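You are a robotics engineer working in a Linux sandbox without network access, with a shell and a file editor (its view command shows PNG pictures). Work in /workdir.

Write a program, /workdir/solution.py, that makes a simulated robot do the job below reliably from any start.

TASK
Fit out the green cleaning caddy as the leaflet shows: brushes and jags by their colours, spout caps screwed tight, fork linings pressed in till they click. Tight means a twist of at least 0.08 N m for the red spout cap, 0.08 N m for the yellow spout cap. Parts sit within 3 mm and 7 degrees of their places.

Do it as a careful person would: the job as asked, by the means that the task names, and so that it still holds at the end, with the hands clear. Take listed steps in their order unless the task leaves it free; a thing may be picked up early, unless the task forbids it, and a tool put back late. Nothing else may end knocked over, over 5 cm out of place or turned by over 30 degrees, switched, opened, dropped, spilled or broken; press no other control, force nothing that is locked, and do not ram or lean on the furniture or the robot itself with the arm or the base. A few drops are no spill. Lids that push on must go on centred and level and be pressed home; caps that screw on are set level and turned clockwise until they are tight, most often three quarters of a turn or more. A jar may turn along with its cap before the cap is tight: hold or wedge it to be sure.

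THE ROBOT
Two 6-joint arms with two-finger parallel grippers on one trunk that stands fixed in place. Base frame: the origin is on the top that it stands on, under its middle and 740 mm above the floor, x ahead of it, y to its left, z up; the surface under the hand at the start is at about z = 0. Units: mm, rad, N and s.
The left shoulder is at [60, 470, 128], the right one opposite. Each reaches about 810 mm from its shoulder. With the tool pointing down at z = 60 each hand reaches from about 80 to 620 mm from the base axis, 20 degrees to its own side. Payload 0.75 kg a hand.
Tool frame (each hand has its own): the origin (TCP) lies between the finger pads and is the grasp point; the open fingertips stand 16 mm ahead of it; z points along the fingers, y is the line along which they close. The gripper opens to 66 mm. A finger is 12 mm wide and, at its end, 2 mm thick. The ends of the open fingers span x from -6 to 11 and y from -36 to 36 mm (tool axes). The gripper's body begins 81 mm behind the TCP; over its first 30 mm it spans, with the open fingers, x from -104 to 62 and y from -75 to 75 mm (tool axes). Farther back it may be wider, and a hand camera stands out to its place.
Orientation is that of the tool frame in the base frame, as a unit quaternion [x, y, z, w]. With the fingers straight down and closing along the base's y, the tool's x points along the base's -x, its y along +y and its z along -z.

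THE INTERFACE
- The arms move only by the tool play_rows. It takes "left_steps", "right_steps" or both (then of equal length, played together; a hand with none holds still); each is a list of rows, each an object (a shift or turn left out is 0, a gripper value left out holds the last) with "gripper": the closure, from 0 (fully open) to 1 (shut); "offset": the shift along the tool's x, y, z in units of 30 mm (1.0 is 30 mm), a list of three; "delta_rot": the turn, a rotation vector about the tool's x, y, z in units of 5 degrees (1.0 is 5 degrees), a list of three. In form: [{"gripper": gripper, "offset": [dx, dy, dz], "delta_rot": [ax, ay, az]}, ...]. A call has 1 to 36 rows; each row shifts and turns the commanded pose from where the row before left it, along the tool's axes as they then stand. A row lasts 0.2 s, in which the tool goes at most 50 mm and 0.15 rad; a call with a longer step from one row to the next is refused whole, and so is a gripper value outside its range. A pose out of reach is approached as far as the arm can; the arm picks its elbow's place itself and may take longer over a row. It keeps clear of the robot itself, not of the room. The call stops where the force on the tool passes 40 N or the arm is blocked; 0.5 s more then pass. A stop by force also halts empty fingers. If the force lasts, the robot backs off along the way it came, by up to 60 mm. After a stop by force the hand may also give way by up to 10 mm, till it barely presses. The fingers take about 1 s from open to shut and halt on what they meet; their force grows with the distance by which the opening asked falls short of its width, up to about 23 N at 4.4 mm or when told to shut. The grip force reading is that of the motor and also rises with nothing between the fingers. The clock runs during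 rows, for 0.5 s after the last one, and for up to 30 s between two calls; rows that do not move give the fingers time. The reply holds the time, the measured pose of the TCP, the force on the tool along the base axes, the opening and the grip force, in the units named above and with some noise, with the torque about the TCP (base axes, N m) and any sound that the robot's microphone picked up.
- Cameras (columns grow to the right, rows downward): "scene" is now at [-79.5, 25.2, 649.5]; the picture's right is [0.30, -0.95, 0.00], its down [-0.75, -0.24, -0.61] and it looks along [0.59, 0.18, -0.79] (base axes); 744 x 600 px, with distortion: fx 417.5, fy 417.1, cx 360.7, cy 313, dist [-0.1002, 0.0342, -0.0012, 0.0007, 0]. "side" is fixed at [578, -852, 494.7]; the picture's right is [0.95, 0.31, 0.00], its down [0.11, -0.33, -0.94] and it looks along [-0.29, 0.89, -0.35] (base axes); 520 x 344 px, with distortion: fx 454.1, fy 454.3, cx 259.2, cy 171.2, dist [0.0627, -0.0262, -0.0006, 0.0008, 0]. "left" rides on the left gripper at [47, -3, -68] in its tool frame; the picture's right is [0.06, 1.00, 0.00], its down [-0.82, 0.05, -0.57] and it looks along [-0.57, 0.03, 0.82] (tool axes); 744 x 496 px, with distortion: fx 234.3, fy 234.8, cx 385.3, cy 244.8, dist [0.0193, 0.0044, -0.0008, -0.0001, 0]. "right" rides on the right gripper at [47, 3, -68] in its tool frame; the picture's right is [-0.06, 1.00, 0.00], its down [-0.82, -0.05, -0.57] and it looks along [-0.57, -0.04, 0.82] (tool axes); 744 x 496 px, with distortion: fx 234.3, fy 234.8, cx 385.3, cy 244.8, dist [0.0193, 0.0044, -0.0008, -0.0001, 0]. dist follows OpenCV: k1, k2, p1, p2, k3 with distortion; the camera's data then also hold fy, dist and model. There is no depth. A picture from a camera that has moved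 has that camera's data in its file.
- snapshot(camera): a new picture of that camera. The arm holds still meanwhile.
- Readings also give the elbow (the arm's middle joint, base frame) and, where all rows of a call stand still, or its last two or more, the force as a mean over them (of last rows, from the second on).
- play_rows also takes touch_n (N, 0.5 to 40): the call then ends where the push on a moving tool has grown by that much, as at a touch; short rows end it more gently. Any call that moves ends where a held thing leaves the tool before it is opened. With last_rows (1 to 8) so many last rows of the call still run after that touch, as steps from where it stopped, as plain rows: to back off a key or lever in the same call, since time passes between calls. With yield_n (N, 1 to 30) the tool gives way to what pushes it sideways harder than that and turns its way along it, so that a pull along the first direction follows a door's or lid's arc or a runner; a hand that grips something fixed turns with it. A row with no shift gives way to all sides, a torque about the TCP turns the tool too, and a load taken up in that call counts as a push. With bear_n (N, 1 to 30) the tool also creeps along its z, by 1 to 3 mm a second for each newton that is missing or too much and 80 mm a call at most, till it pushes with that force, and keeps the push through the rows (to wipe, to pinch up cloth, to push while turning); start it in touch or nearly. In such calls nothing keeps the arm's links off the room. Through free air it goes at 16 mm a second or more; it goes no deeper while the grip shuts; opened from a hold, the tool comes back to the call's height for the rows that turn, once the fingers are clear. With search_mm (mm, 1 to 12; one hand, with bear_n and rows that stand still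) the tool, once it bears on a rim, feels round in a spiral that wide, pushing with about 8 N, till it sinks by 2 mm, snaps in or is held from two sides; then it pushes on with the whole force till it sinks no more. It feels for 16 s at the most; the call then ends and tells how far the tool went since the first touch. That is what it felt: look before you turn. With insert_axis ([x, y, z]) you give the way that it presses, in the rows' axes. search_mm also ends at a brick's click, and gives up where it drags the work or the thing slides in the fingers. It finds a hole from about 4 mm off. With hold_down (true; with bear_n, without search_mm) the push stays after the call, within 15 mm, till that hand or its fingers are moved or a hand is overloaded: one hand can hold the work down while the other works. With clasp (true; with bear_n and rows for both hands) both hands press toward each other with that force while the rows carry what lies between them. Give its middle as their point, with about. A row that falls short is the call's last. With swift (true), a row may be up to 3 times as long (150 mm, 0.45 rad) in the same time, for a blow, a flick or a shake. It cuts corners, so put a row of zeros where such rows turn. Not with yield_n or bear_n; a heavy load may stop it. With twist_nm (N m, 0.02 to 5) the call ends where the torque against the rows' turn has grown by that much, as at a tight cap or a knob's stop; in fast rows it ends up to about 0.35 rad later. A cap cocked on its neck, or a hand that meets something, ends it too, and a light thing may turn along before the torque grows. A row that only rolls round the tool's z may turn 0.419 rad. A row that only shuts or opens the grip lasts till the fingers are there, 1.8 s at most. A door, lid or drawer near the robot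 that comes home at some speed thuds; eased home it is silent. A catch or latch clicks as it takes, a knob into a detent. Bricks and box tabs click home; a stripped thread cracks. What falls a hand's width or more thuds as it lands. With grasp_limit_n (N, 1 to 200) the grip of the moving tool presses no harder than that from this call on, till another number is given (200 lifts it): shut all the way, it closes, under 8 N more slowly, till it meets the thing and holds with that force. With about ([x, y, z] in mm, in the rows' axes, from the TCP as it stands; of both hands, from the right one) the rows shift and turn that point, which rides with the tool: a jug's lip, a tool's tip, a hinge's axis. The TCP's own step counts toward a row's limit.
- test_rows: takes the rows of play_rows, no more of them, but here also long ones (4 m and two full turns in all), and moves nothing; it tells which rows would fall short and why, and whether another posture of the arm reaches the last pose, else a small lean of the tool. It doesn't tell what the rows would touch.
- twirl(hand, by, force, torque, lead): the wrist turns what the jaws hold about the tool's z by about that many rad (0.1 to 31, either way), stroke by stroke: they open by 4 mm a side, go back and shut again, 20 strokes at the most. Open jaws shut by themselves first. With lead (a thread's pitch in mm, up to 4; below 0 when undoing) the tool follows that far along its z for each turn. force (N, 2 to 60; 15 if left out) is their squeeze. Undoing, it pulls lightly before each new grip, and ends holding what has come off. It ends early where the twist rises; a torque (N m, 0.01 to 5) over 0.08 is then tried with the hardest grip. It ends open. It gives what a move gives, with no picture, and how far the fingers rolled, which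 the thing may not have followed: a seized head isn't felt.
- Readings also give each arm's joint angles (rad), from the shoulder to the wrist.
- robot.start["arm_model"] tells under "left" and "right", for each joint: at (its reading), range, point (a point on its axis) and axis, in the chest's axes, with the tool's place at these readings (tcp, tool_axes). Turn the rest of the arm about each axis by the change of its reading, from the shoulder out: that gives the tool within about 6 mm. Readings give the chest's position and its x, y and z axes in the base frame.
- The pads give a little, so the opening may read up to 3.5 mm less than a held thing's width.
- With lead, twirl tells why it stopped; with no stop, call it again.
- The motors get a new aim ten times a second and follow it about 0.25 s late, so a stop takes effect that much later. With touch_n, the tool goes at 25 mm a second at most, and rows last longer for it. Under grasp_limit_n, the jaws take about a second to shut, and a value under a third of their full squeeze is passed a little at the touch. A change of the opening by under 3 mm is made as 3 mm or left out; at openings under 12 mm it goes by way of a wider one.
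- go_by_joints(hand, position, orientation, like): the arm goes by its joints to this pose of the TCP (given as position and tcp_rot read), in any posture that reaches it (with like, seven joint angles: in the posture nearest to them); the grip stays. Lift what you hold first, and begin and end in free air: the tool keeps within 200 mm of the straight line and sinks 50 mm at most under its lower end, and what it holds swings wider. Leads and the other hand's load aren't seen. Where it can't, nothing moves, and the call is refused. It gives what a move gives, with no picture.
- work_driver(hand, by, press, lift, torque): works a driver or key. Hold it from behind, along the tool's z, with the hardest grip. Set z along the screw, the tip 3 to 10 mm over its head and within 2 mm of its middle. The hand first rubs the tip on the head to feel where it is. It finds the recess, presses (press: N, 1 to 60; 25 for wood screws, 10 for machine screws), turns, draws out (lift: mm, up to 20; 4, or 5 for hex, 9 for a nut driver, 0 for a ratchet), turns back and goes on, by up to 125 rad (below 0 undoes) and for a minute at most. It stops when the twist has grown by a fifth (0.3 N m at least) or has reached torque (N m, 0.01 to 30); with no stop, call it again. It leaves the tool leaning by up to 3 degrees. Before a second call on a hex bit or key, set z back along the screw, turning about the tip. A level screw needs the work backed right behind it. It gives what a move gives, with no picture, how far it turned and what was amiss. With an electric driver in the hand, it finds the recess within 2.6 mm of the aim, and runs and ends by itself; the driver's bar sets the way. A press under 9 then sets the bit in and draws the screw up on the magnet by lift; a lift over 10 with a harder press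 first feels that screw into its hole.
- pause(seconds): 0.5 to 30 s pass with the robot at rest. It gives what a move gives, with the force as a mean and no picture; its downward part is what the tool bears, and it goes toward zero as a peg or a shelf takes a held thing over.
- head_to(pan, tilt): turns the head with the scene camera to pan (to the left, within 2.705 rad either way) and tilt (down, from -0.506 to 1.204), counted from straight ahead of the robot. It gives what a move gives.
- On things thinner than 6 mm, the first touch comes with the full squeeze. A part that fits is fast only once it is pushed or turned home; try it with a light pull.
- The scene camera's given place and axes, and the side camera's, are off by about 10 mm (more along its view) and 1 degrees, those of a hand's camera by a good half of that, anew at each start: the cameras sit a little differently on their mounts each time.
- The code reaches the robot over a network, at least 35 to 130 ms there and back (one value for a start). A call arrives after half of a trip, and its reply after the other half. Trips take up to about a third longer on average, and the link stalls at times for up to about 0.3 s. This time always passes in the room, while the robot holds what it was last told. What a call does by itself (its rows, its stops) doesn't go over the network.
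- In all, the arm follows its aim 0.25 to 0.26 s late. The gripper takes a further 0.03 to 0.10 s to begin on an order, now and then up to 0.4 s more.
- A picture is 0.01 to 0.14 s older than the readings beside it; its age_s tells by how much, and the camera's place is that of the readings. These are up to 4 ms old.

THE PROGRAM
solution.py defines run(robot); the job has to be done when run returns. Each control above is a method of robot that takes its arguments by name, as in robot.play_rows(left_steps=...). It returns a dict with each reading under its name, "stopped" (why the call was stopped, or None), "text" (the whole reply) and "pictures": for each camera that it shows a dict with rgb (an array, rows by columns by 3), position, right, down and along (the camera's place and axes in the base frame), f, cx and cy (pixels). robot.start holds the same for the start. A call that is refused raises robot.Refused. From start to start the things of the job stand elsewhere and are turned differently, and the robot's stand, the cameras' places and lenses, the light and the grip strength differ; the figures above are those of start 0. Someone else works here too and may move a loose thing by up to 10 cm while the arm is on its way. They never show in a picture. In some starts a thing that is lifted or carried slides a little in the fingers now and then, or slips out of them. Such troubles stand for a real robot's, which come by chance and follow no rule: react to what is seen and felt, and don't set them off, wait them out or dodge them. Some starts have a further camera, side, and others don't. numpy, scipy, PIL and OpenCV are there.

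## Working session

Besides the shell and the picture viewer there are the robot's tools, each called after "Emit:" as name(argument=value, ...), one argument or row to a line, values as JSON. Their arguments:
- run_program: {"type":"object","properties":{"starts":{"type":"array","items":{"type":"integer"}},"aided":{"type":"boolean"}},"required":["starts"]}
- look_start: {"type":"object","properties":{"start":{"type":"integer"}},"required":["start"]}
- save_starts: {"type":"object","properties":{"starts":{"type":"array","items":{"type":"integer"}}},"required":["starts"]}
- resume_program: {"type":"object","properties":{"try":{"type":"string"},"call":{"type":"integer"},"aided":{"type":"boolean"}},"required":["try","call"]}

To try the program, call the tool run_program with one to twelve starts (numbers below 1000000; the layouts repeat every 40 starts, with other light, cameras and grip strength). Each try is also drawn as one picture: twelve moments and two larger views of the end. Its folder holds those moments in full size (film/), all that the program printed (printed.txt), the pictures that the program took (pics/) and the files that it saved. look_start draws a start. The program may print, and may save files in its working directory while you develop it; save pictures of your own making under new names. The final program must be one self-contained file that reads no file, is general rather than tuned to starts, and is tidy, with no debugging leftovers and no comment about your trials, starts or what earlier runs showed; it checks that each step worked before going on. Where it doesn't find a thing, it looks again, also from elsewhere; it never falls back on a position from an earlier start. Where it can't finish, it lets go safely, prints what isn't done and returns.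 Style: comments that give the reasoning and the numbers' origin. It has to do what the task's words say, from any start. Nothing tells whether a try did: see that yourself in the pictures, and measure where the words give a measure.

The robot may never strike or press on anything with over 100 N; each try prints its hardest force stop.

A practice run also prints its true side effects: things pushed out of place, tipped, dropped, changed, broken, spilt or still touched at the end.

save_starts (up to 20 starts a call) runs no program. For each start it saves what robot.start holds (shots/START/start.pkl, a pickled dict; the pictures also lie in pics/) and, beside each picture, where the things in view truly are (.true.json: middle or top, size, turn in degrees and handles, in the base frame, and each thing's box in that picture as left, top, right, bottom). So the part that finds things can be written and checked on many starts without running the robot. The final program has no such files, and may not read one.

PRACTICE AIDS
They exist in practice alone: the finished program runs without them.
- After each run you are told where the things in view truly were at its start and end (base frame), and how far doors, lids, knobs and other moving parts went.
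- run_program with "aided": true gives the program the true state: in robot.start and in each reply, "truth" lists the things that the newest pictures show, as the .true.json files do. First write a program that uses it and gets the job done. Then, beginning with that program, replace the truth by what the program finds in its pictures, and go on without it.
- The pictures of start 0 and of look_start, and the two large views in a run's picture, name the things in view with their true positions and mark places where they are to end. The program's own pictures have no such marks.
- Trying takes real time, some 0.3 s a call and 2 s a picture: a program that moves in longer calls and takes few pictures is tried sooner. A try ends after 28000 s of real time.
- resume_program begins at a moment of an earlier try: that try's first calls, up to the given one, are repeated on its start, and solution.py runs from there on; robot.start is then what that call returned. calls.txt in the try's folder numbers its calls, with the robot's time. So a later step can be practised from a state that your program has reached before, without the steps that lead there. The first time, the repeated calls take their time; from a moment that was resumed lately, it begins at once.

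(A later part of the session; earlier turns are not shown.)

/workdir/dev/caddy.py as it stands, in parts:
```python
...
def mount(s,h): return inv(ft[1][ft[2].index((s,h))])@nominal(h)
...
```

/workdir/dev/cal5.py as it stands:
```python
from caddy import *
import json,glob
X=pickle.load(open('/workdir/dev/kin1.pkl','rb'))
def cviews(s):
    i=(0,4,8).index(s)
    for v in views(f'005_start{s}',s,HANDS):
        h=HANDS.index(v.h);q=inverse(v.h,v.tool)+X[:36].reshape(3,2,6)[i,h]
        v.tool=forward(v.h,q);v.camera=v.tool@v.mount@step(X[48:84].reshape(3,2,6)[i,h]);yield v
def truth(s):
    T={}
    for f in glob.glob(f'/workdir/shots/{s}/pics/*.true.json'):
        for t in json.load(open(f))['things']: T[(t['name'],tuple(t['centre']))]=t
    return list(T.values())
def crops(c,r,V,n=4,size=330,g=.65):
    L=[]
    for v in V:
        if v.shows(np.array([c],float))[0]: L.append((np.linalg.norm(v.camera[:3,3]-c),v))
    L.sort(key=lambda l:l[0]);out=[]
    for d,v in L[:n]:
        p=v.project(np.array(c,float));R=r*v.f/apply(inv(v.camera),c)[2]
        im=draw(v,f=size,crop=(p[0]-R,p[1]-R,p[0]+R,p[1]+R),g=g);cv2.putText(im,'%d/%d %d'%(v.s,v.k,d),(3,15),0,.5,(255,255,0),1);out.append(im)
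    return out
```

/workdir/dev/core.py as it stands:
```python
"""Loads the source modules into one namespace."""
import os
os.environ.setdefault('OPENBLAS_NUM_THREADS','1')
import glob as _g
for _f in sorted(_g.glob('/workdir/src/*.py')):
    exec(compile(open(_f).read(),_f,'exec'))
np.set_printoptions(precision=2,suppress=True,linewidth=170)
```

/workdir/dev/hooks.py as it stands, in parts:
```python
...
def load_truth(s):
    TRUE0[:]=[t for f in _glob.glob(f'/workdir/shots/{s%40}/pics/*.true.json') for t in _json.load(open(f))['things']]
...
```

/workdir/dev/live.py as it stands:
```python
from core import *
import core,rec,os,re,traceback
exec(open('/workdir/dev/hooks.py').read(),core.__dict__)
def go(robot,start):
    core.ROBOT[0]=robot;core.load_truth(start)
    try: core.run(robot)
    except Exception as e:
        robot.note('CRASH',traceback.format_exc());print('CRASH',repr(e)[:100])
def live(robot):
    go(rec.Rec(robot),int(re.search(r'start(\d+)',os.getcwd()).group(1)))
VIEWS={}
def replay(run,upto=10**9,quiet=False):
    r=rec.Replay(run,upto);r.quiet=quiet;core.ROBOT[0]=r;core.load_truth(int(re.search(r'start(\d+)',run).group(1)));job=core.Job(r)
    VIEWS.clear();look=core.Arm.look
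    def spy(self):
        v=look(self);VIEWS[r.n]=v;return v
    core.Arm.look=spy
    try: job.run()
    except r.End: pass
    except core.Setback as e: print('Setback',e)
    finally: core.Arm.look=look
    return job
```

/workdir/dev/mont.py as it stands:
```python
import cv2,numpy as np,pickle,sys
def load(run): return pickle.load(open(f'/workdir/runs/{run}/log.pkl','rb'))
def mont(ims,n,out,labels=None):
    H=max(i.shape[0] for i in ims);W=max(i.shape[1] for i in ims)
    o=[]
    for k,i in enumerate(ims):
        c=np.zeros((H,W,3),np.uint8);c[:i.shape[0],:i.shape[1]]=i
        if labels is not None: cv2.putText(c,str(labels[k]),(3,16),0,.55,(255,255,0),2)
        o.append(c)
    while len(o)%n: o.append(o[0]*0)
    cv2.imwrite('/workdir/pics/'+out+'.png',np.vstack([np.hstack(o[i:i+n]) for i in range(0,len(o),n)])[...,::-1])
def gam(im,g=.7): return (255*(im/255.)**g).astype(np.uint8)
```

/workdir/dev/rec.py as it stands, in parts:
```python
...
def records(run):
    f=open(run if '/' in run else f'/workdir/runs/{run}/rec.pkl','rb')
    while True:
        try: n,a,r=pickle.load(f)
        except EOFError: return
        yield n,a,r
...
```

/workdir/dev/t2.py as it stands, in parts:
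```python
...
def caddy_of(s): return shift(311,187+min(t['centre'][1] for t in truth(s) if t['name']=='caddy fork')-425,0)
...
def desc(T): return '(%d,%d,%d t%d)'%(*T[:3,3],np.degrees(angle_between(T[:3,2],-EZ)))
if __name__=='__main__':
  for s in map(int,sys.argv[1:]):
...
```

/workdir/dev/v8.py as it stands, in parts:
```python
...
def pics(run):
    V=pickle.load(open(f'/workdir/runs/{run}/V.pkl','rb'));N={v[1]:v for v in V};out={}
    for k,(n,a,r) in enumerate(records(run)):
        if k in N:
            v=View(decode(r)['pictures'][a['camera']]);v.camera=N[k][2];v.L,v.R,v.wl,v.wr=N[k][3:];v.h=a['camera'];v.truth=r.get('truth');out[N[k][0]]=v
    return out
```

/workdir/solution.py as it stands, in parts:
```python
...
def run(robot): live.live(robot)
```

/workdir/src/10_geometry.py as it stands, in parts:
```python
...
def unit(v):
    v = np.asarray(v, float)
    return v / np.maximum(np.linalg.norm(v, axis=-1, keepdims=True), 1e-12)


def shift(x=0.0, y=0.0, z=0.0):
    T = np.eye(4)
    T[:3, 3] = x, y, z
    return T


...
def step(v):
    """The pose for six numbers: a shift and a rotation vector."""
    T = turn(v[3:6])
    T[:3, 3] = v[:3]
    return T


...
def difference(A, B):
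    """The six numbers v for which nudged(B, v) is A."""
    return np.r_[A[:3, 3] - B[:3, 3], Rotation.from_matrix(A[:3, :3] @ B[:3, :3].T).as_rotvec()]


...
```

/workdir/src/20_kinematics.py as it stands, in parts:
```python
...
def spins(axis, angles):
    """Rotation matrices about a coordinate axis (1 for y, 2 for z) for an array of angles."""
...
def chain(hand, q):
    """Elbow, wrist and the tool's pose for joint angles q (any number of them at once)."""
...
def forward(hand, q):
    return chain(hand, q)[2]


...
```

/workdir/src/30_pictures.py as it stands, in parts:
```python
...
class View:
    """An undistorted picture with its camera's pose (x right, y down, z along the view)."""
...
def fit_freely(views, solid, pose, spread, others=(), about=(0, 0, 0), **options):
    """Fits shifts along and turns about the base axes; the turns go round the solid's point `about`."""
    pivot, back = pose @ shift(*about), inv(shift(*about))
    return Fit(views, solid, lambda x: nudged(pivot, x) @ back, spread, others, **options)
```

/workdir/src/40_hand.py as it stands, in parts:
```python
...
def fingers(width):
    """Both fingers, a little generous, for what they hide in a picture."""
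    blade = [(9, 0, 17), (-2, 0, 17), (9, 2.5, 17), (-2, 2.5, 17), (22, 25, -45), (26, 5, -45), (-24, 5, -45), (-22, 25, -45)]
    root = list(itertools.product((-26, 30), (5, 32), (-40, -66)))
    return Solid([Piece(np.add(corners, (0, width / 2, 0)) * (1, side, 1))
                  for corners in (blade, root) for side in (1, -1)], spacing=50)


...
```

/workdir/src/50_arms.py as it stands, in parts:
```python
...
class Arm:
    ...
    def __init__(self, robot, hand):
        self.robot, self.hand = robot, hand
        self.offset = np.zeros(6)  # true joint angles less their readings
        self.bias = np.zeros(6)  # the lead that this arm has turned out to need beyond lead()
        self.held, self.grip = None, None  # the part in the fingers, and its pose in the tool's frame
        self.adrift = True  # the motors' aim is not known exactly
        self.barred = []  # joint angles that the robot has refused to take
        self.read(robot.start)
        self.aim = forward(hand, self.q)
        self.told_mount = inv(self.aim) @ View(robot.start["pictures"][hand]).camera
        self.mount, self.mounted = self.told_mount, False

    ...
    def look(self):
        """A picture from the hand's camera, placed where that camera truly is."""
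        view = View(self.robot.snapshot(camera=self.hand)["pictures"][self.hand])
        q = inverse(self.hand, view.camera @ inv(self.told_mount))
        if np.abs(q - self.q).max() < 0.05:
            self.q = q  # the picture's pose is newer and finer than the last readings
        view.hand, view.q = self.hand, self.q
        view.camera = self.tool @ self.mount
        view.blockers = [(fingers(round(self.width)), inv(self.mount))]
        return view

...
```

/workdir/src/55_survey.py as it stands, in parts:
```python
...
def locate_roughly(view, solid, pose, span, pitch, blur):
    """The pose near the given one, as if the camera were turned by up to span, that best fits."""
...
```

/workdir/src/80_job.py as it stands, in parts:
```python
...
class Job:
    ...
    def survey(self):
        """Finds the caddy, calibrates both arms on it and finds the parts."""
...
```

```bash
cd /workdir/dev && cat > cache.py <<'E'
"""views of a survey run, with its final calibration"""
from viz import *
import live,rec,types,core
def build(run):
    job=live.replay(run,quiet=True);pics={i:list(r['pictures'].values())[0] for i,(n,a,r) in enumerate(rec.records(run)) if n=='snapshot'}
    A=job.arms
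    pickle.dump(dict(views=[(k,v.hand,v.q,pics[k]) for k,v in live.VIEWS.items()],caddy=job.world.caddy,arms={h:(a.offset,a.mount,a.told_mount) for h,a in A.items()},sightings=job.world.survey.sightings),open(f'/workdir/dev/cache/{run}.pkl','wb'))
def load(run):
    D=pickle.load(open(f'/workdir/dev/cache/{run}.pkl','rb'));V=[]
    for k,h,q,p in D['views']:
        v=View({**p,'rgb':cv2.imdecode(p['rgb'],1)});o,m,_=D['arms'][h];v.hand,v.q,v.k=h,q,k;v.camera=forward(h,q+o)@m;v.blockers=[(fingers(66),inv(m))];V.append(v)
    core.load_truth(int(run.split('start')[1]));return D,V
RUNS=['011_start%d'%s for s in (12,38,30,17,27,16,13,3)]
if __name__=='__main__':
    for r in sys.argv[1:]: build(r)
E
mkdir -p cache; (python3 cache.py 011_start{12,38,30,17} & python3 cache.py 011_start{27,16,13,3}; wait); for s in 12 38 30; do tail -18 ../runs/011_start$s/log.txt | cut -c19-120; echo; done; grep -h "SHORT\|STOP" ../runs/011*/log.txt | cut -c1-200
python3 - <<'E'
from cache import *
D,V=load('011_start12')
mont([cv2.resize(gam(v.rgb),None,fx=.5,fy=.5,interpolation=cv2.INTER_AREA) for v in V[12:]],4,'a',['%d %s'%(v.k,v.hand[0]) for v in V[12:]])
E
```

```text
part tip block (310.8,500.9,32.6 t0.4 a-40 y169.0) DOWN err -1.2,-0.1,0.6 t0
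part brass guide (200.5,-66.2,19.5 t14.1 a149 y-9.1) lean err 0.5,0.8,-7.5 t0
part patch tin (469.8,159.7,57.5 t89.6 a164 y164.7) err 297.8,145.7,36.5 t16
part red jag (458.2,101.4,46.5 t0.2 a122 y-5.2) err 3.2,1.4,-0.5 t0
part yellow jag (454.3,268.6,47.2 t1.1 a51 y-6.9) err -0.7,0.6,0.2 t0
part blue jag (453.9,324.4,47.1 t1.1 a47 y5.0) err -1.1,0.4,0.1 t0
part red brush (456.5,214.7,56.0 t6.6 a18 y1.6) lean err 1.5,2.7,-0.0 t0
part yellow brush (453.5,381.3,56.6 t1.6 a-1 y0.5) err -1.5,1.3,0.6 t0
part blue brush (461.9,149.8,65.2 t88.0 a-79 y-79.2) err 6.9,-6.2,9.2 t0
part solvent bottle (601.7,35.8,22.2 t89.2 a81 y81.3) err 6.7,5.8,-2.8 t86
part oil bottle (232.2,-147.0,22.6 t76.3 a80 y87.3) lean err 63.2,-33.0,-17.4 t0
part red cap (351.1,-75.0,24.8 t89.2 a63 y63.4)
part yellow cap (396.5,-99.4,24.2 t89.2 a7 y7.8)
part rod handle (415.4,-156.7,67.1 t0.5 a72 y-16.2) lean err 5.4,-1.7,-3.9 t0
part fork (447.1,479.5,79.1 t1.9 a27 y-178.3) lean err 2.1,4.5,-5.9 t0
part fork (449.7,547.6,84.4 t2.1 a-172 y-0.0) lean err 4.7,2.6,-0.6 t0
part fork lining (368.5,631.9,32.5 t0.5 a-80 y0.9) err -1.5,1.9,-1.5 t0
part fork lining (357.0,629.7,63.3 t86.0 a-177 y-178.0) lean err -13.0,-0.3,29.3 t0

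part tip block (227.9,639.0,31.4 t0.5 a119 y85.4) DOWN err -6.1,-1.0,-0.6 t0
part brass guide (162.2,88.1,10.8 t89.3 a172 y172.2) err -3.8,-2.9,1.8 t90
part patch tin (228.7,-44.0,26.5 t1.7 a155 y3.2) err -3.3,-2.0,-0.5 t0
part red jag (449.6,258.7,46.4 t17.1 a-111 y-3.7) lean err -5.4,108.7,-0.6 t0
part yellow jag (169.7,85.7,42.2 t9.6 a21 y-3.9) lean err -285.3,-232.3,-4.8 t0
part blue jag (449.6,202.6,49.3 t12.0 a-119 y-2.9) lean err -5.4,-171.4,2.3 t0
part red brush (434.0,208.1,85.9 t88.2 a164 y164.7) lean err -21.0,-53.9,29.9 t0
part yellow brush (415.8,214.6,102.8 t73.4 a168 y149.8) lean err -39.2,-215.4,46.8 t0
part blue brush (448.7,200.9,81.3 t88.5 a-114 y-114.9) err -6.3,-5.1,25.3 t0
part solvent bottle (578.9,74.7,28.3 t88.5 a53 y53.1) lean err -7.1,-2.3,3.3 t87
part oil bottle (521.1,-58.0,14.5 t78.5 a-17 y-16.8) lean err 51.1,3.0,-37.5 t0
part red cap (413.2,72.3,25.2 t89.8 a-131 y-131.1) err -3.8,-0.7,-0.8 t90
part yellow cap (418.8,-36.8,24.8 t89.9 a52 y52.1)
part rod handle (408.8,-106.2,70.1 t0.4 a-163 y-5.9) lean err -1.2,-1.2,-0.9 t0
part fork (443.7,530.4,78.8 t1.8 a40 y179.2) lean err -1.3,5.4,-6.2 t0
part fork (441.3,527.5,82.2 t0.2 a12 y-180.0) err -3.7,2.5,-2.8 t0
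part fork lining (352.9,655.6,24.5 t88.5 a7 y-102.0) err -6.1,-0.4,-0.5 t90
part fork lining (344.5,657.8,48.8 t89.4 a7 y100.7) err -14.5,1.8,23.8 t90

part tip block (314.5,461.1,30.7 t0.1 a-18 y-131.0) DOWN err 15.5,-2.9,-1.3 t0
part brass guide (315.5,-149.7,26.1 t0.5 a-178 y0.3) lean err 1.5,-3.7,-0.9 t0
part patch tin (476.4,106.2,54.6 t88.1 a164 y164.4) lean err 295.4,8.2,31.6 t22
part red jag (462.2,44.4,46.6 t0.2 a115 y-2.0) err 7.2,-5.6,-0.4 t0
part yellow jag (259.4,-47.9,16.5 t81.6 a-143 y-141.9) lean err -195.6,-265.9,-30.5 t0
part blue jag (465.7,266.8,47.6 t1.2 a55 y5.2) err 10.7,-7.2,0.6 t0
part red brush (478.8,81.6,72.6 t77.5 a85 y81.8) lean err 23.8,-80.4,16.6 t0
part yellow brush (482.0,113.7,82.6 t87.9 a87 y88.0) err 27.0,-216.3,26.6 t0
part blue brush (454.5,101.5,59.4 t0.5 a-122 y19.3) err -0.5,-4.5,3.4 t0
part solvent bottle (582.5,-79.5,24.1 t88.2 a39 y39.1) err 5.5,-7.5,2.1 t90
part oil bottle (490.5,-9.3,16.8 t89.8 a0 y0.7) err 215.5,49.7,-35.2 t0
part red cap (400.3,-36.7,25.5 t89.8 a-159 y-159.6)
part yellow cap (385.9,-118.3,24.9 t89.6 a-165 y-165.9)
part rod handle (409.9,-211.0,72.2 t0.7 a176 y-6.4) err -0.1,-6.0,1.2 t0
part fork (461.5,421.7,80.4 t2.6 a35 y-1.0) lean err 16.5,-3.3,-4.6 t0
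part fork (467.9,418.5,131.7 t20.0 a31 y8.9) lean err 22.9,-6.5,46.7 t0
part fork lining (388.0,573.2,32.6 t0.4 a135 y-1.0) err 18.0,-6.8,-1.4 t0
part fork lining (498.0,574.8,23.0 t90.0 a157 y-37.8) err 19.0,-7.2,-2.0 t90
```

View /workdir/pics/a.png

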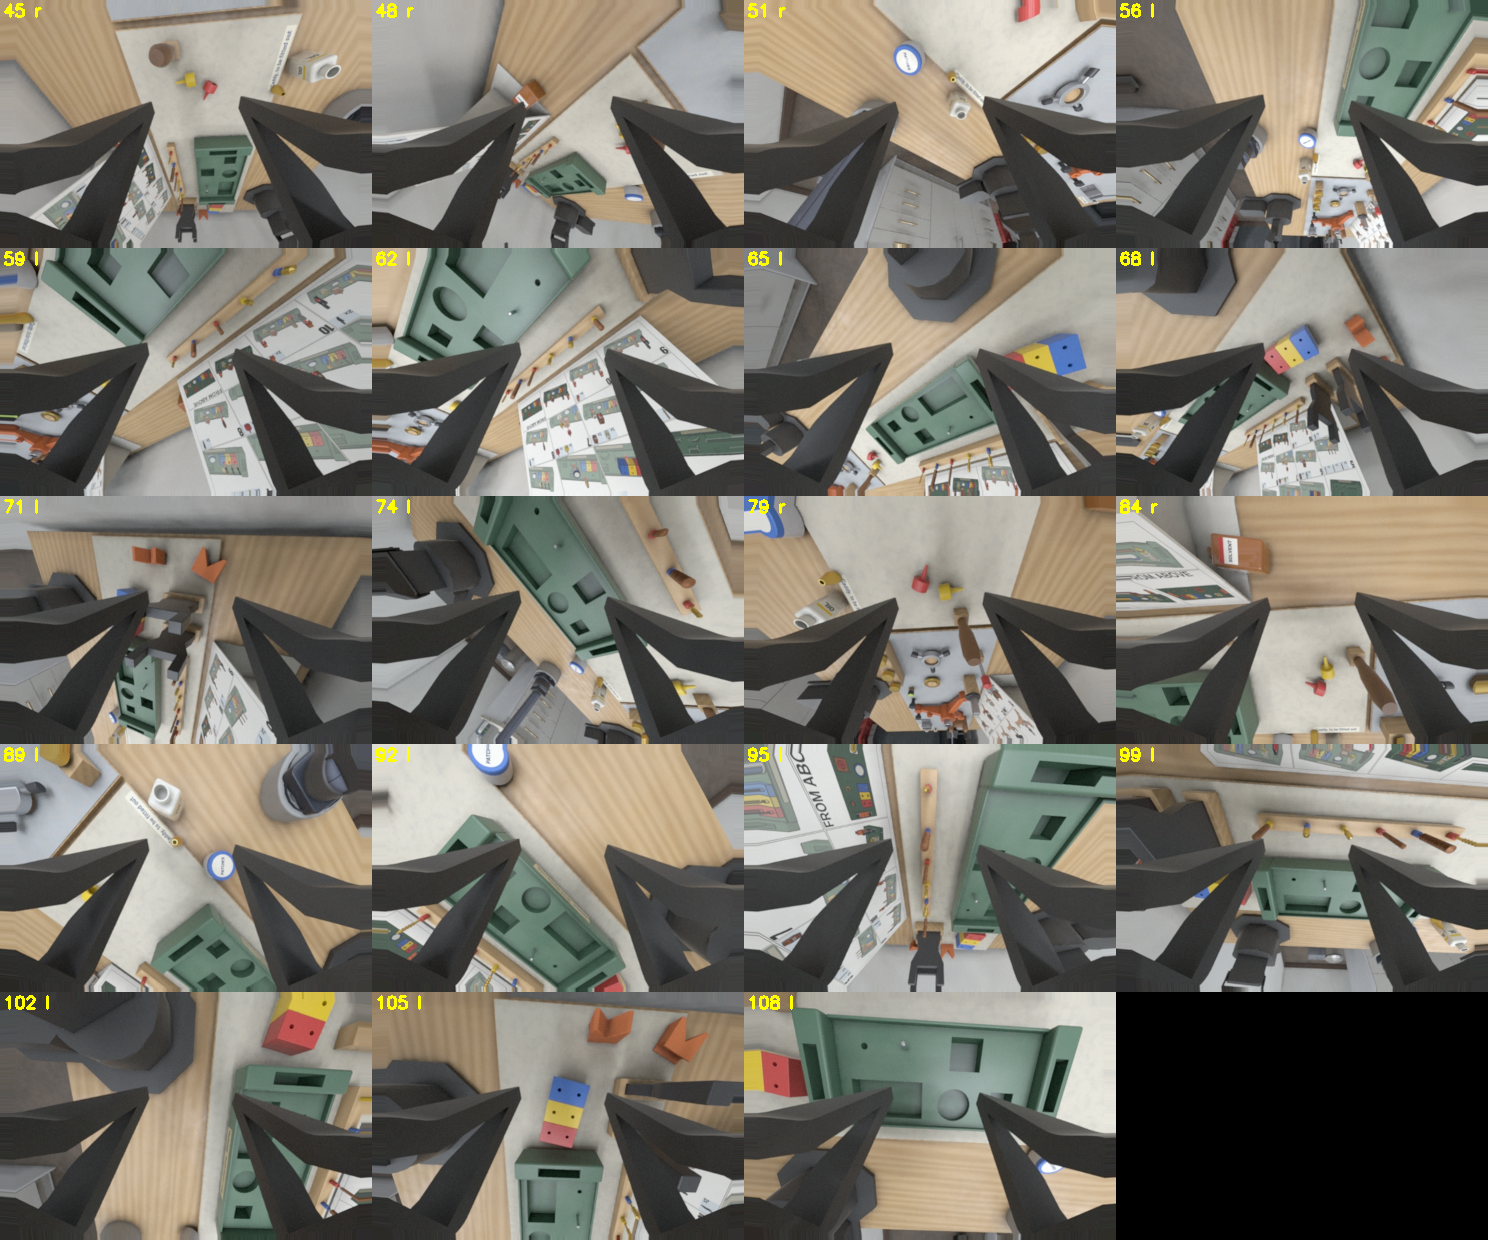

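```bash
cd /workdir/dev && cat > cal6.py <<'E'
from cache import *
from t2 import caddy_of
out={}
for run in RUNS:
    D,V=load(run);S=[]
    for v in V:
        best=None
        for n in [(0,0,0)]+list(np.vstack([np.eye(3),-np.eye(3)])*4):
            g=locate_roughly(v,CADDY,shift(*n)@D['caddy'],3*DEG,.5*DEG,2)
            f=fit_freely([v],CADDY,g,[8]*3+[.04]*3,reaches=(8,6,4,3))
            if best is None or f.support>best.support: best=f
            if best.support>.8: break
        if best.support>.7 and best.count>200: S.append((v.hand,v.q,inv(v.camera)@best.pose,best.information,v.k,best.support))
        v.__dict__.pop('edge_distance',None)
    out[run]=(S,D['arms'],caddy_of(int(run.split('start')[1])),D['caddy']);print(run,len(S),sum(s[0]=='left' for s in S),D['caddy'][:2,3]-out[run][2][:2,3],np.degrees(D['caddy'][1,0]))
pickle.dump(out,open('cal6.pkl','wb'))
E
python3 cal6.py; python3 - <<'E'
import pickle,numpy as np
for s in (0,30,17,38):
    st=pickle.load(open(f'/workdir/shots/{s}/start.pkl','rb'));m=st['arm_model']
    print(s,st['chest position'],st['chest axes'],{k:v for k,v in st['pictures']['left'].items() if k in('f','fy','cx','cy','dist')})
print(m['left'])
E
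```

```text
011_start12 24 17 [1.02 3.15] 0.40200716128432484
011_start38 20 14 [-4.1   2.12] 0.3617666618684912
011_start30 25 17 [ 7.23 -0.57] -1.4980140670537867
011_start17 26 18 [7.5  1.41] -0.19035827092946564
011_start27 26 18 [1.72 4.63] 0.85740878777893
011_start16 26 18 [6.2  5.38] 0.07123226666155444
011_start13 26 17 [-0.28  4.04] -0.2481147504539379
011_start3 26 17 [0.58 3.82] -0.5144360307450928
0 [0.1, 0.2, 128.1] [[1.0, 0.0, 0.0], [0.0, 1.0, 0.0], [0.0, 0.0, 1.0]] {'f': 234.3, 'cx': 385.3, 'cy': 244.8, 'fy': 234.8, 'dist': array([ 0.0193,  0.0044, -0.0008, -0.0001,  0.    ])}
30 [-0.2, 0.1, 128.1] [[1.0, 0.0, 0.0], [0.0, 1.0, 0.0], [0.0, 0.0, 1.0]] {'f': 234.3, 'cx': 385.3, 'cy': 244.8, 'fy': 234.8, 'dist': array([ 0.0193,  0.0044, -0.0008, -0.0001,  0.    ])}
17 [-0.0, 0.2, 128.0] [[1.0, 0.0, 0.0], [0.0, 1.0, 0.0], [0.0, 0.0, 1.0]] {'f': 234.3, 'cx': 385.3, 'cy': 244.8, 'fy': 234.8, 'dist': array([ 0.0193,  0.0044, -0.0008, -0.0001,  0.    ])}
38 [0.1, -0.0, 128.1] [[1.0, 0.0, 0.0], [0.0, 1.0, 0.0], [0.0, 0.0, 1.0]] {'f': 234.3, 'cx': 385.3, 'cy': 244.8, 'fy': 234.8, 'dist': array([ 0.0193,  0.0044, -0.0008, -0.0001,  0.    ])}
{'at': [0.32097, -0.32166, 0.0, 1.57952, 0.00262, 1.89543, 0.31974], 'range': [[-3.05433, 3.05433], [-1.81514, 1.22173], [0.0, 0.0], [0.03491, 3.10669], [-3.05433, 3.05433], [-1.8326, 2.19911], [-3.05433, 3.05433]], 'point': [[60.0, 470.0, -48.0], [60.0, 470.0, 0.0], [60.0, 470.0, 0.0], [23.6, 482.1, 303.5], [204.2, 422.1, 365.1], [294.4, 392.1, 395.9], [293.2, 392.2, 291.1]], 'axis': [[0.0, 0.0, -1.0], [0.3154, 0.9489, 0.0], [0.0, 0.0, 0.0], [0.3154, 0.9489, 0.0], [-0.9028, 0.3001, -0.308], [0.3162, 0.9487, -0.0024], [0.0117, -0.0013, 0.9999]], 'slides': [False, False, False, False, False, False, False], 'tcp': [292.2, 392.3, 196.1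], 'tool_axes': [[-0.9999, 0.0011, 0.0109], [0.0011, 1.0, 0.0013], [-0.0109, 0.0013, -0.9999]]}
```

```bash
cd /workdir/dev && cat > cal7.py <<'E'
from core import *
import pickle,sys
from scipy.optimize import least_squares
D=pickle.load(open('cal6.pkl','rb'))
def torques(q):
    e,w,T=chain('left',np.r_[0,q[1:]]);com=.5*(w+T[:3,3]);J=[]
    R=spins(1,q[1]+q[2]);a4=R[:,2];a5=(R@spins(2,q[3]))[:,1]
    m=np.cross(com-w,-EZ)/100
    wt=.25*e[0]+.5*w[0]+.25*T[0,3]
    return np.array([0,(wt-60)/300,(wt-e[0])/300,m@a4,m@a5,np.cross(-T[:3,0],-EZ)@T[:3,2]])
G={'off':np.array([1.2,.8,.8,3.5,1.6,3])*DEG*2,'mount':np.r_[3,3,3,.01,.01,.01],'base':np.r_[8,8,8],'tilt':np.r_[.02,.02],'len':np.r_[4,4,4],'grav':np.full(6,.03),'gain':np.full(6,.02),'play':np.full(6,.01),'f':np.r_[.02]}
def model(p,h,q,mount,seen):
    z=lambda k:p.get(k,0*G[k]);t=torques(q)
    Q=q+z('off')+z('grav')*t+z('gain')*(q-(0,0,1.5,0,1.5,0))+z('play')*np.tanh(t*8);e,w,T=chain(h,Q);T=T.copy();L=z('len')
    T[:3,3]+=L[0]*unit(e-SHOULDER[h])+L[1]*unit(w-e)+L[2]*T[:3,2]
    B=shift(*SHOULDER[h])@step(np.r_[z('base'),z('tilt'),0])@shift(*-SHOULDER[h])
    s=seen.copy();s[2,3]*=1+z('f')[0]
    return B@T@mount@step(z('mount'))@s
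def fit(keys,S,mount,C,prior=True):
    sp=np.concatenate([G[k] for k in keys]);ix=np.cumsum([len(G[k]) for k in keys])[:-1]
    P=lambda x:dict(zip(keys,np.split(x*sp,ix)))
    raw=lambda x:np.array([difference(model(P(x),h,q,mount,seen),C) for h,q,seen,*_ in S])
    r=least_squares(lambda x:np.r_[(raw(x)/np.r_[.7,.7,.7,[.2*DEG]*3]).ravel(),x],np.zeros(len(sp)),loss='soft_l1',f_scale=2,max_nfev=12)
    return P(r.x),raw(r.x)
if __name__=='__main__':
  for keys in [a.split('+') for a in sys.argv[1:]]:
    R=[];print(keys)
    for run,(S,A,C,_) in D.items():
        p,r=fit(keys,[s for s in S if s[0]=='left'],A['left'][1],C);R.append(r)
        print('  ',run[9:],'%.2f %.2f'%(np.median(np.linalg.norm(r[:,:3],axis=1)),np.degrees(np.median(np.linalg.norm(r[:,3:],axis=1)))),*[(v*(1 if k in('base','len') else 100 if k in('gain','f') else 57.3 if k!='mount' else np.r_[1,1,1,57,57,57])).round(1) for k,v in p.items()])
E
python3 cal7.py off off+base off+mount off+grav
```

```text
['off']
   12 2.16 0.34 [ 0.7  0.4 -0.6 -2.2  0.5 -2.3]
   38 2.81 0.37 [ 1.3  0.5 -0.6 -3.   1.2 -0.1]
   30 5.20 0.64 [-1.9 -1.1  1.4  0.8 -4.3 -0.9]
   17 2.08 0.54 [-0.8 -0.6  0.8 -0.5 -2.8  0.5]
   27 1.61 0.65 [ 1.8  0.3 -0.7 -4.8  1.  -2.7]
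   16 1.78 0.59 [-1.8 -0.   0.1  2.3 -2.2  2.9]
   13 1.12 0.38 [-1.   0.8 -1.1  2.   0.6 -3.2]
   3 1.87 0.50 [-1.6  0.3 -0.4  2.7 -0.6 -1.1]
['off', 'base']
   12 1.61 0.34 [ 0.6  0.1  0.3 -2.2 -0.  -2.4] [ 2.6 -1.9  2.8]
   38 0.85 0.27 [ 1.  -0.3  0.1 -3.   1.3 -0.3] [ 5.8 -0.5 -1.4]
   30 1.68 0.52 [-0.2  0.2 -1.   1.1 -3.3  0.5] [-15.8  -4.6  -2.8]
   17 0.70 0.51 [ 0.1  0.1 -0.5 -0.3 -2.2  1.1] [-8.8 -2.5 -2.3]
   27 0.98 0.64 [ 1.3 -0.  -0.3 -4.9  1.  -3. ] [4.4 1.3 0. ]
   16 1.03 0.44 [-0.8  0.1 -0.2  2.5 -2.   3.5] [-6.3 -4.8 -1. ]
   13 0.82 0.34 [-0.6  0.3 -0.8  2.   0.8 -3. ] [-0.5 -3.8 -1.8]
   3 1.21 0.42 [-0.9 -0.1 -0.4  2.8 -0.2 -0.6] [-2.1 -5.5 -2.6]
['off', 'mount']
   12 1.29 0.32 [ 0.7  0.4 -0.6 -2.2  0.5 -2.2] [ 0.8  1.2  0.6 -0.1  0.  -0. ]
   38 2.54 0.44 [ 1.4  0.3 -1.1 -3.1  1.7 -0. ] [ 1.1 -0.6  3.4  0.1 -0.  -0. ]
   30 5.40 0.57 [-1.9 -1.1  1.   0.9 -3.9 -1. ] [-1.3 -0.6  2.6 -0.1 -0.1 -0. ]
   17 2.33 0.53 [-0.8 -0.6  0.5 -0.5 -2.5  0.4] [-0.  -1.1  1.6  0.  -0.  -0. ]
   27 1.20 0.64 [ 1.8  0.2 -0.7 -4.8  1.1 -2.5] [ 1.2 -0.2  0.5 -0.   0.1 -0. ]
   16 1.79 0.60 [-1.7 -0.1  0.   2.3 -2.1  2.9] [ 0.3 -0.3  0.8  0.1 -0.   0. ]
   13 0.84 0.44 [-1.   0.8 -1.1  2.   0.6 -3.2] [-0.5  0.2  0.4  0.1  0.  -0. ]
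   3 1.17 0.54 [-1.6  0.3 -0.5  2.7 -0.5 -1.3] [-1.2  1.2  1.3  0.1 -0.   0. ]
['off', 'grav']
   12 2.08 0.37 [ 0.6  0.8 -0.3 -2.2  0.6 -2.4] [-0.  -0.4 -0.5  0.3  0.4 -0.1]
   38 2.17 0.33 [ 1.3  1.4 -0.6 -3.   1.1 -0.2] [ 0.  -0.9 -0.1 -0.6 -0.3  0.1]
   30 4.07 0.68 [-1.9 -2.6  3.8  0.8 -4.3 -0.9] [-0.   1.1 -3.   0.6 -0.  -0.1]
   17 1.91 0.55 [-0.8 -1.6  1.9 -0.5 -3.   0.5] [-0.   0.7 -1.2 -0.  -0.4  0.1]
   27 1.61 0.60 [ 1.8  0.4 -0.4 -4.8  1.1 -2.7] [ 0.  -0.1 -0.5  0.   0.2  0.3]
   16 1.75 0.59 [-1.7 -0.1  1.9  2.3 -2.2  3. ] [-0.   0.  -2.4 -0.2  0.2 -0.2]
   13 0.88 0.44 [-1.   1.3 -1.5  2.   0.7 -3.2] [-0.  -0.4  0.3 -0.2  0.1  0.1]
   3 1.78 0.45 [-1.6  0.5 -0.5  2.7 -0.5 -1.2] [-0.  -0.1  0.   0.1  0.3 -0.1]
```

```bash
cd /workdir/dev && python3 cal7.py off+base+tilt off+base+mount | cut -c1-150; python3 cal7.py off+len off+base+len off+base+grav off+base+play off+base+gain off+base+f off+base+mount+tilt+len+grav| awk '{if ($1 ~ /^\[/) printf "\n%s\n", $0; else printf "%s/%s  ", $2,$3}'
```

```text
['off', 'base', 'tilt']
   12 1.58 0.29 [ 0.6  0.1  0.3 -2.3 -0.  -2.4] [ 2.5 -1.8  2.8] [ 0.1 -0.1]
   38 0.92 0.25 [ 0.9 -0.2  0.1 -3.   1.3 -0.4] [ 5.8 -0.4 -1.3] [-0.1 -0. ]
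   30 1.57 0.30 [-0.1 -0.7 -1.   1.3 -3.1  0.5] [-15.3  -5.4  -2.9] [0.4 0.9]
   17 0.71 0.37 [ 0.1 -0.3 -0.5 -0.3 -2.2  1.1] [-8.6 -2.9 -2.3] [0.1 0.4]
   27 1.11 0.53 [ 1.2  0.  -0.3 -4.7  1.  -3.1] [ 4.5  1.4 -0.1] [-0.3  0.2]
   16 1.11 0.34 [-0.7 -0.5 -0.2  2.5 -1.9  3.7] [-6.1 -5.4 -0.8] [0.4 0.5]
   13 0.78 0.32 [-0.6  0.2 -0.8  2.1  0.8 -3. ] [-0.4 -3.8 -1.6] [0.  0.2]
   3 1.23 0.39 [-0.8 -0.3 -0.4  2.8 -0.2 -0.6] [-1.8 -5.6 -2.4] [0.2 0.2]
['off', 'base', 'mount']
   12 0.80 0.27 [ 0.8  0.1  0.  -2.2  0.2 -2.2] [ 1.5 -2.1  1.9] [ 0.9  0.8  0.7 -0.1  0.  -0. ]
   38 0.78 0.26 [ 1.  -0.3  0.1 -3.   1.3 -0.3] [ 5.5 -0.5 -0.9] [ 0.7  0.2  0.8  0.  -0.  -0. ]
   30 0.59 0.54 [-0.2  0.1 -1.   1.2 -3.2  0.4] [-15.9  -4.6  -3.2] [-0.6  1.   0.5 -0.1 -0.  -0. ]
   17 0.70 0.52 [ 0.1  0.1 -0.5 -0.3 -2.2  1.1] [-8.8 -2.5 -2.3] [-0.1  0.3  0.1  0.1 -0.   0. ]
   27 0.79 0.58 [ 1.5 -0.1 -0.4 -4.9  1.1 -2.8] [ 3.6  0.6 -0.9] [ 0.7 -0.1 -0.1 -0.1  0.1 -0. ]
   16 0.91 0.48 [-0.8  0.1 -0.2  2.5 -2.   3.6] [-6.5 -5.3 -2. ] [ 0.5  0.7 -0.8  0.1  0.   0. ]
   13 0.50 0.37 [-0.7  0.3 -0.8  2.   0.8 -3. ] [-0.3 -3.7 -2.5] [-0.4  0.5 -0.6  0.1  0.   0. ]
   3 1.11 0.43 [-1.  -0.  -0.6  2.8 -0.  -0.8] [-1.8 -4.1 -4.8] [-0.6  1.9 -0.6  0.1 -0.  -0. ]

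['off', 'len']
1.75/0.33  2.05/0.38  4.14/0.56  1.81/0.49  1.67/0.66  1.77/0.57  0.79/0.39  2.01/0.54  
['off', 'base', 'len']
1.05/0.32  1.02/0.28  1.72/0.51  0.86/0.52  1.31/0.67  1.02/0.44  0.85/0.33  1.48/0.42  
['off', 'base', 'grav']
1.24/0.31  0.93/0.26  1.74/0.44  0.72/0.48  1.18/0.66  1.04/0.43  0.71/0.35  1.30/0.45  
['off', 'base', 'play']
1.36/0.35  0.88/0.26  1.60/0.41  0.78/0.49  1.00/0.62  1.05/0.43  0.73/0.36  1.20/0.43  
['off', 'base', 'gain']
1.20/0.32  0.98/0.29  1.58/0.47  0.68/0.48  1.34/0.68  1.08/0.46  0.73/0.34  1.39/0.45  
['off', 'base', 'f']
1.30/0.35  0.94/0.27  1.21/0.51  0.75/0.52  1.11/0.64  1.08/0.44  0.82/0.34  1.30/0.41  
['off', 'base', 'mount', 'tilt', 'len', 'grav']
0.76/0.23  0.89/0.27  0.54/0.23  0.75/0.29  1.12/0.53  0.97/0.46  0.50/0.33  1.17/0.40  
```

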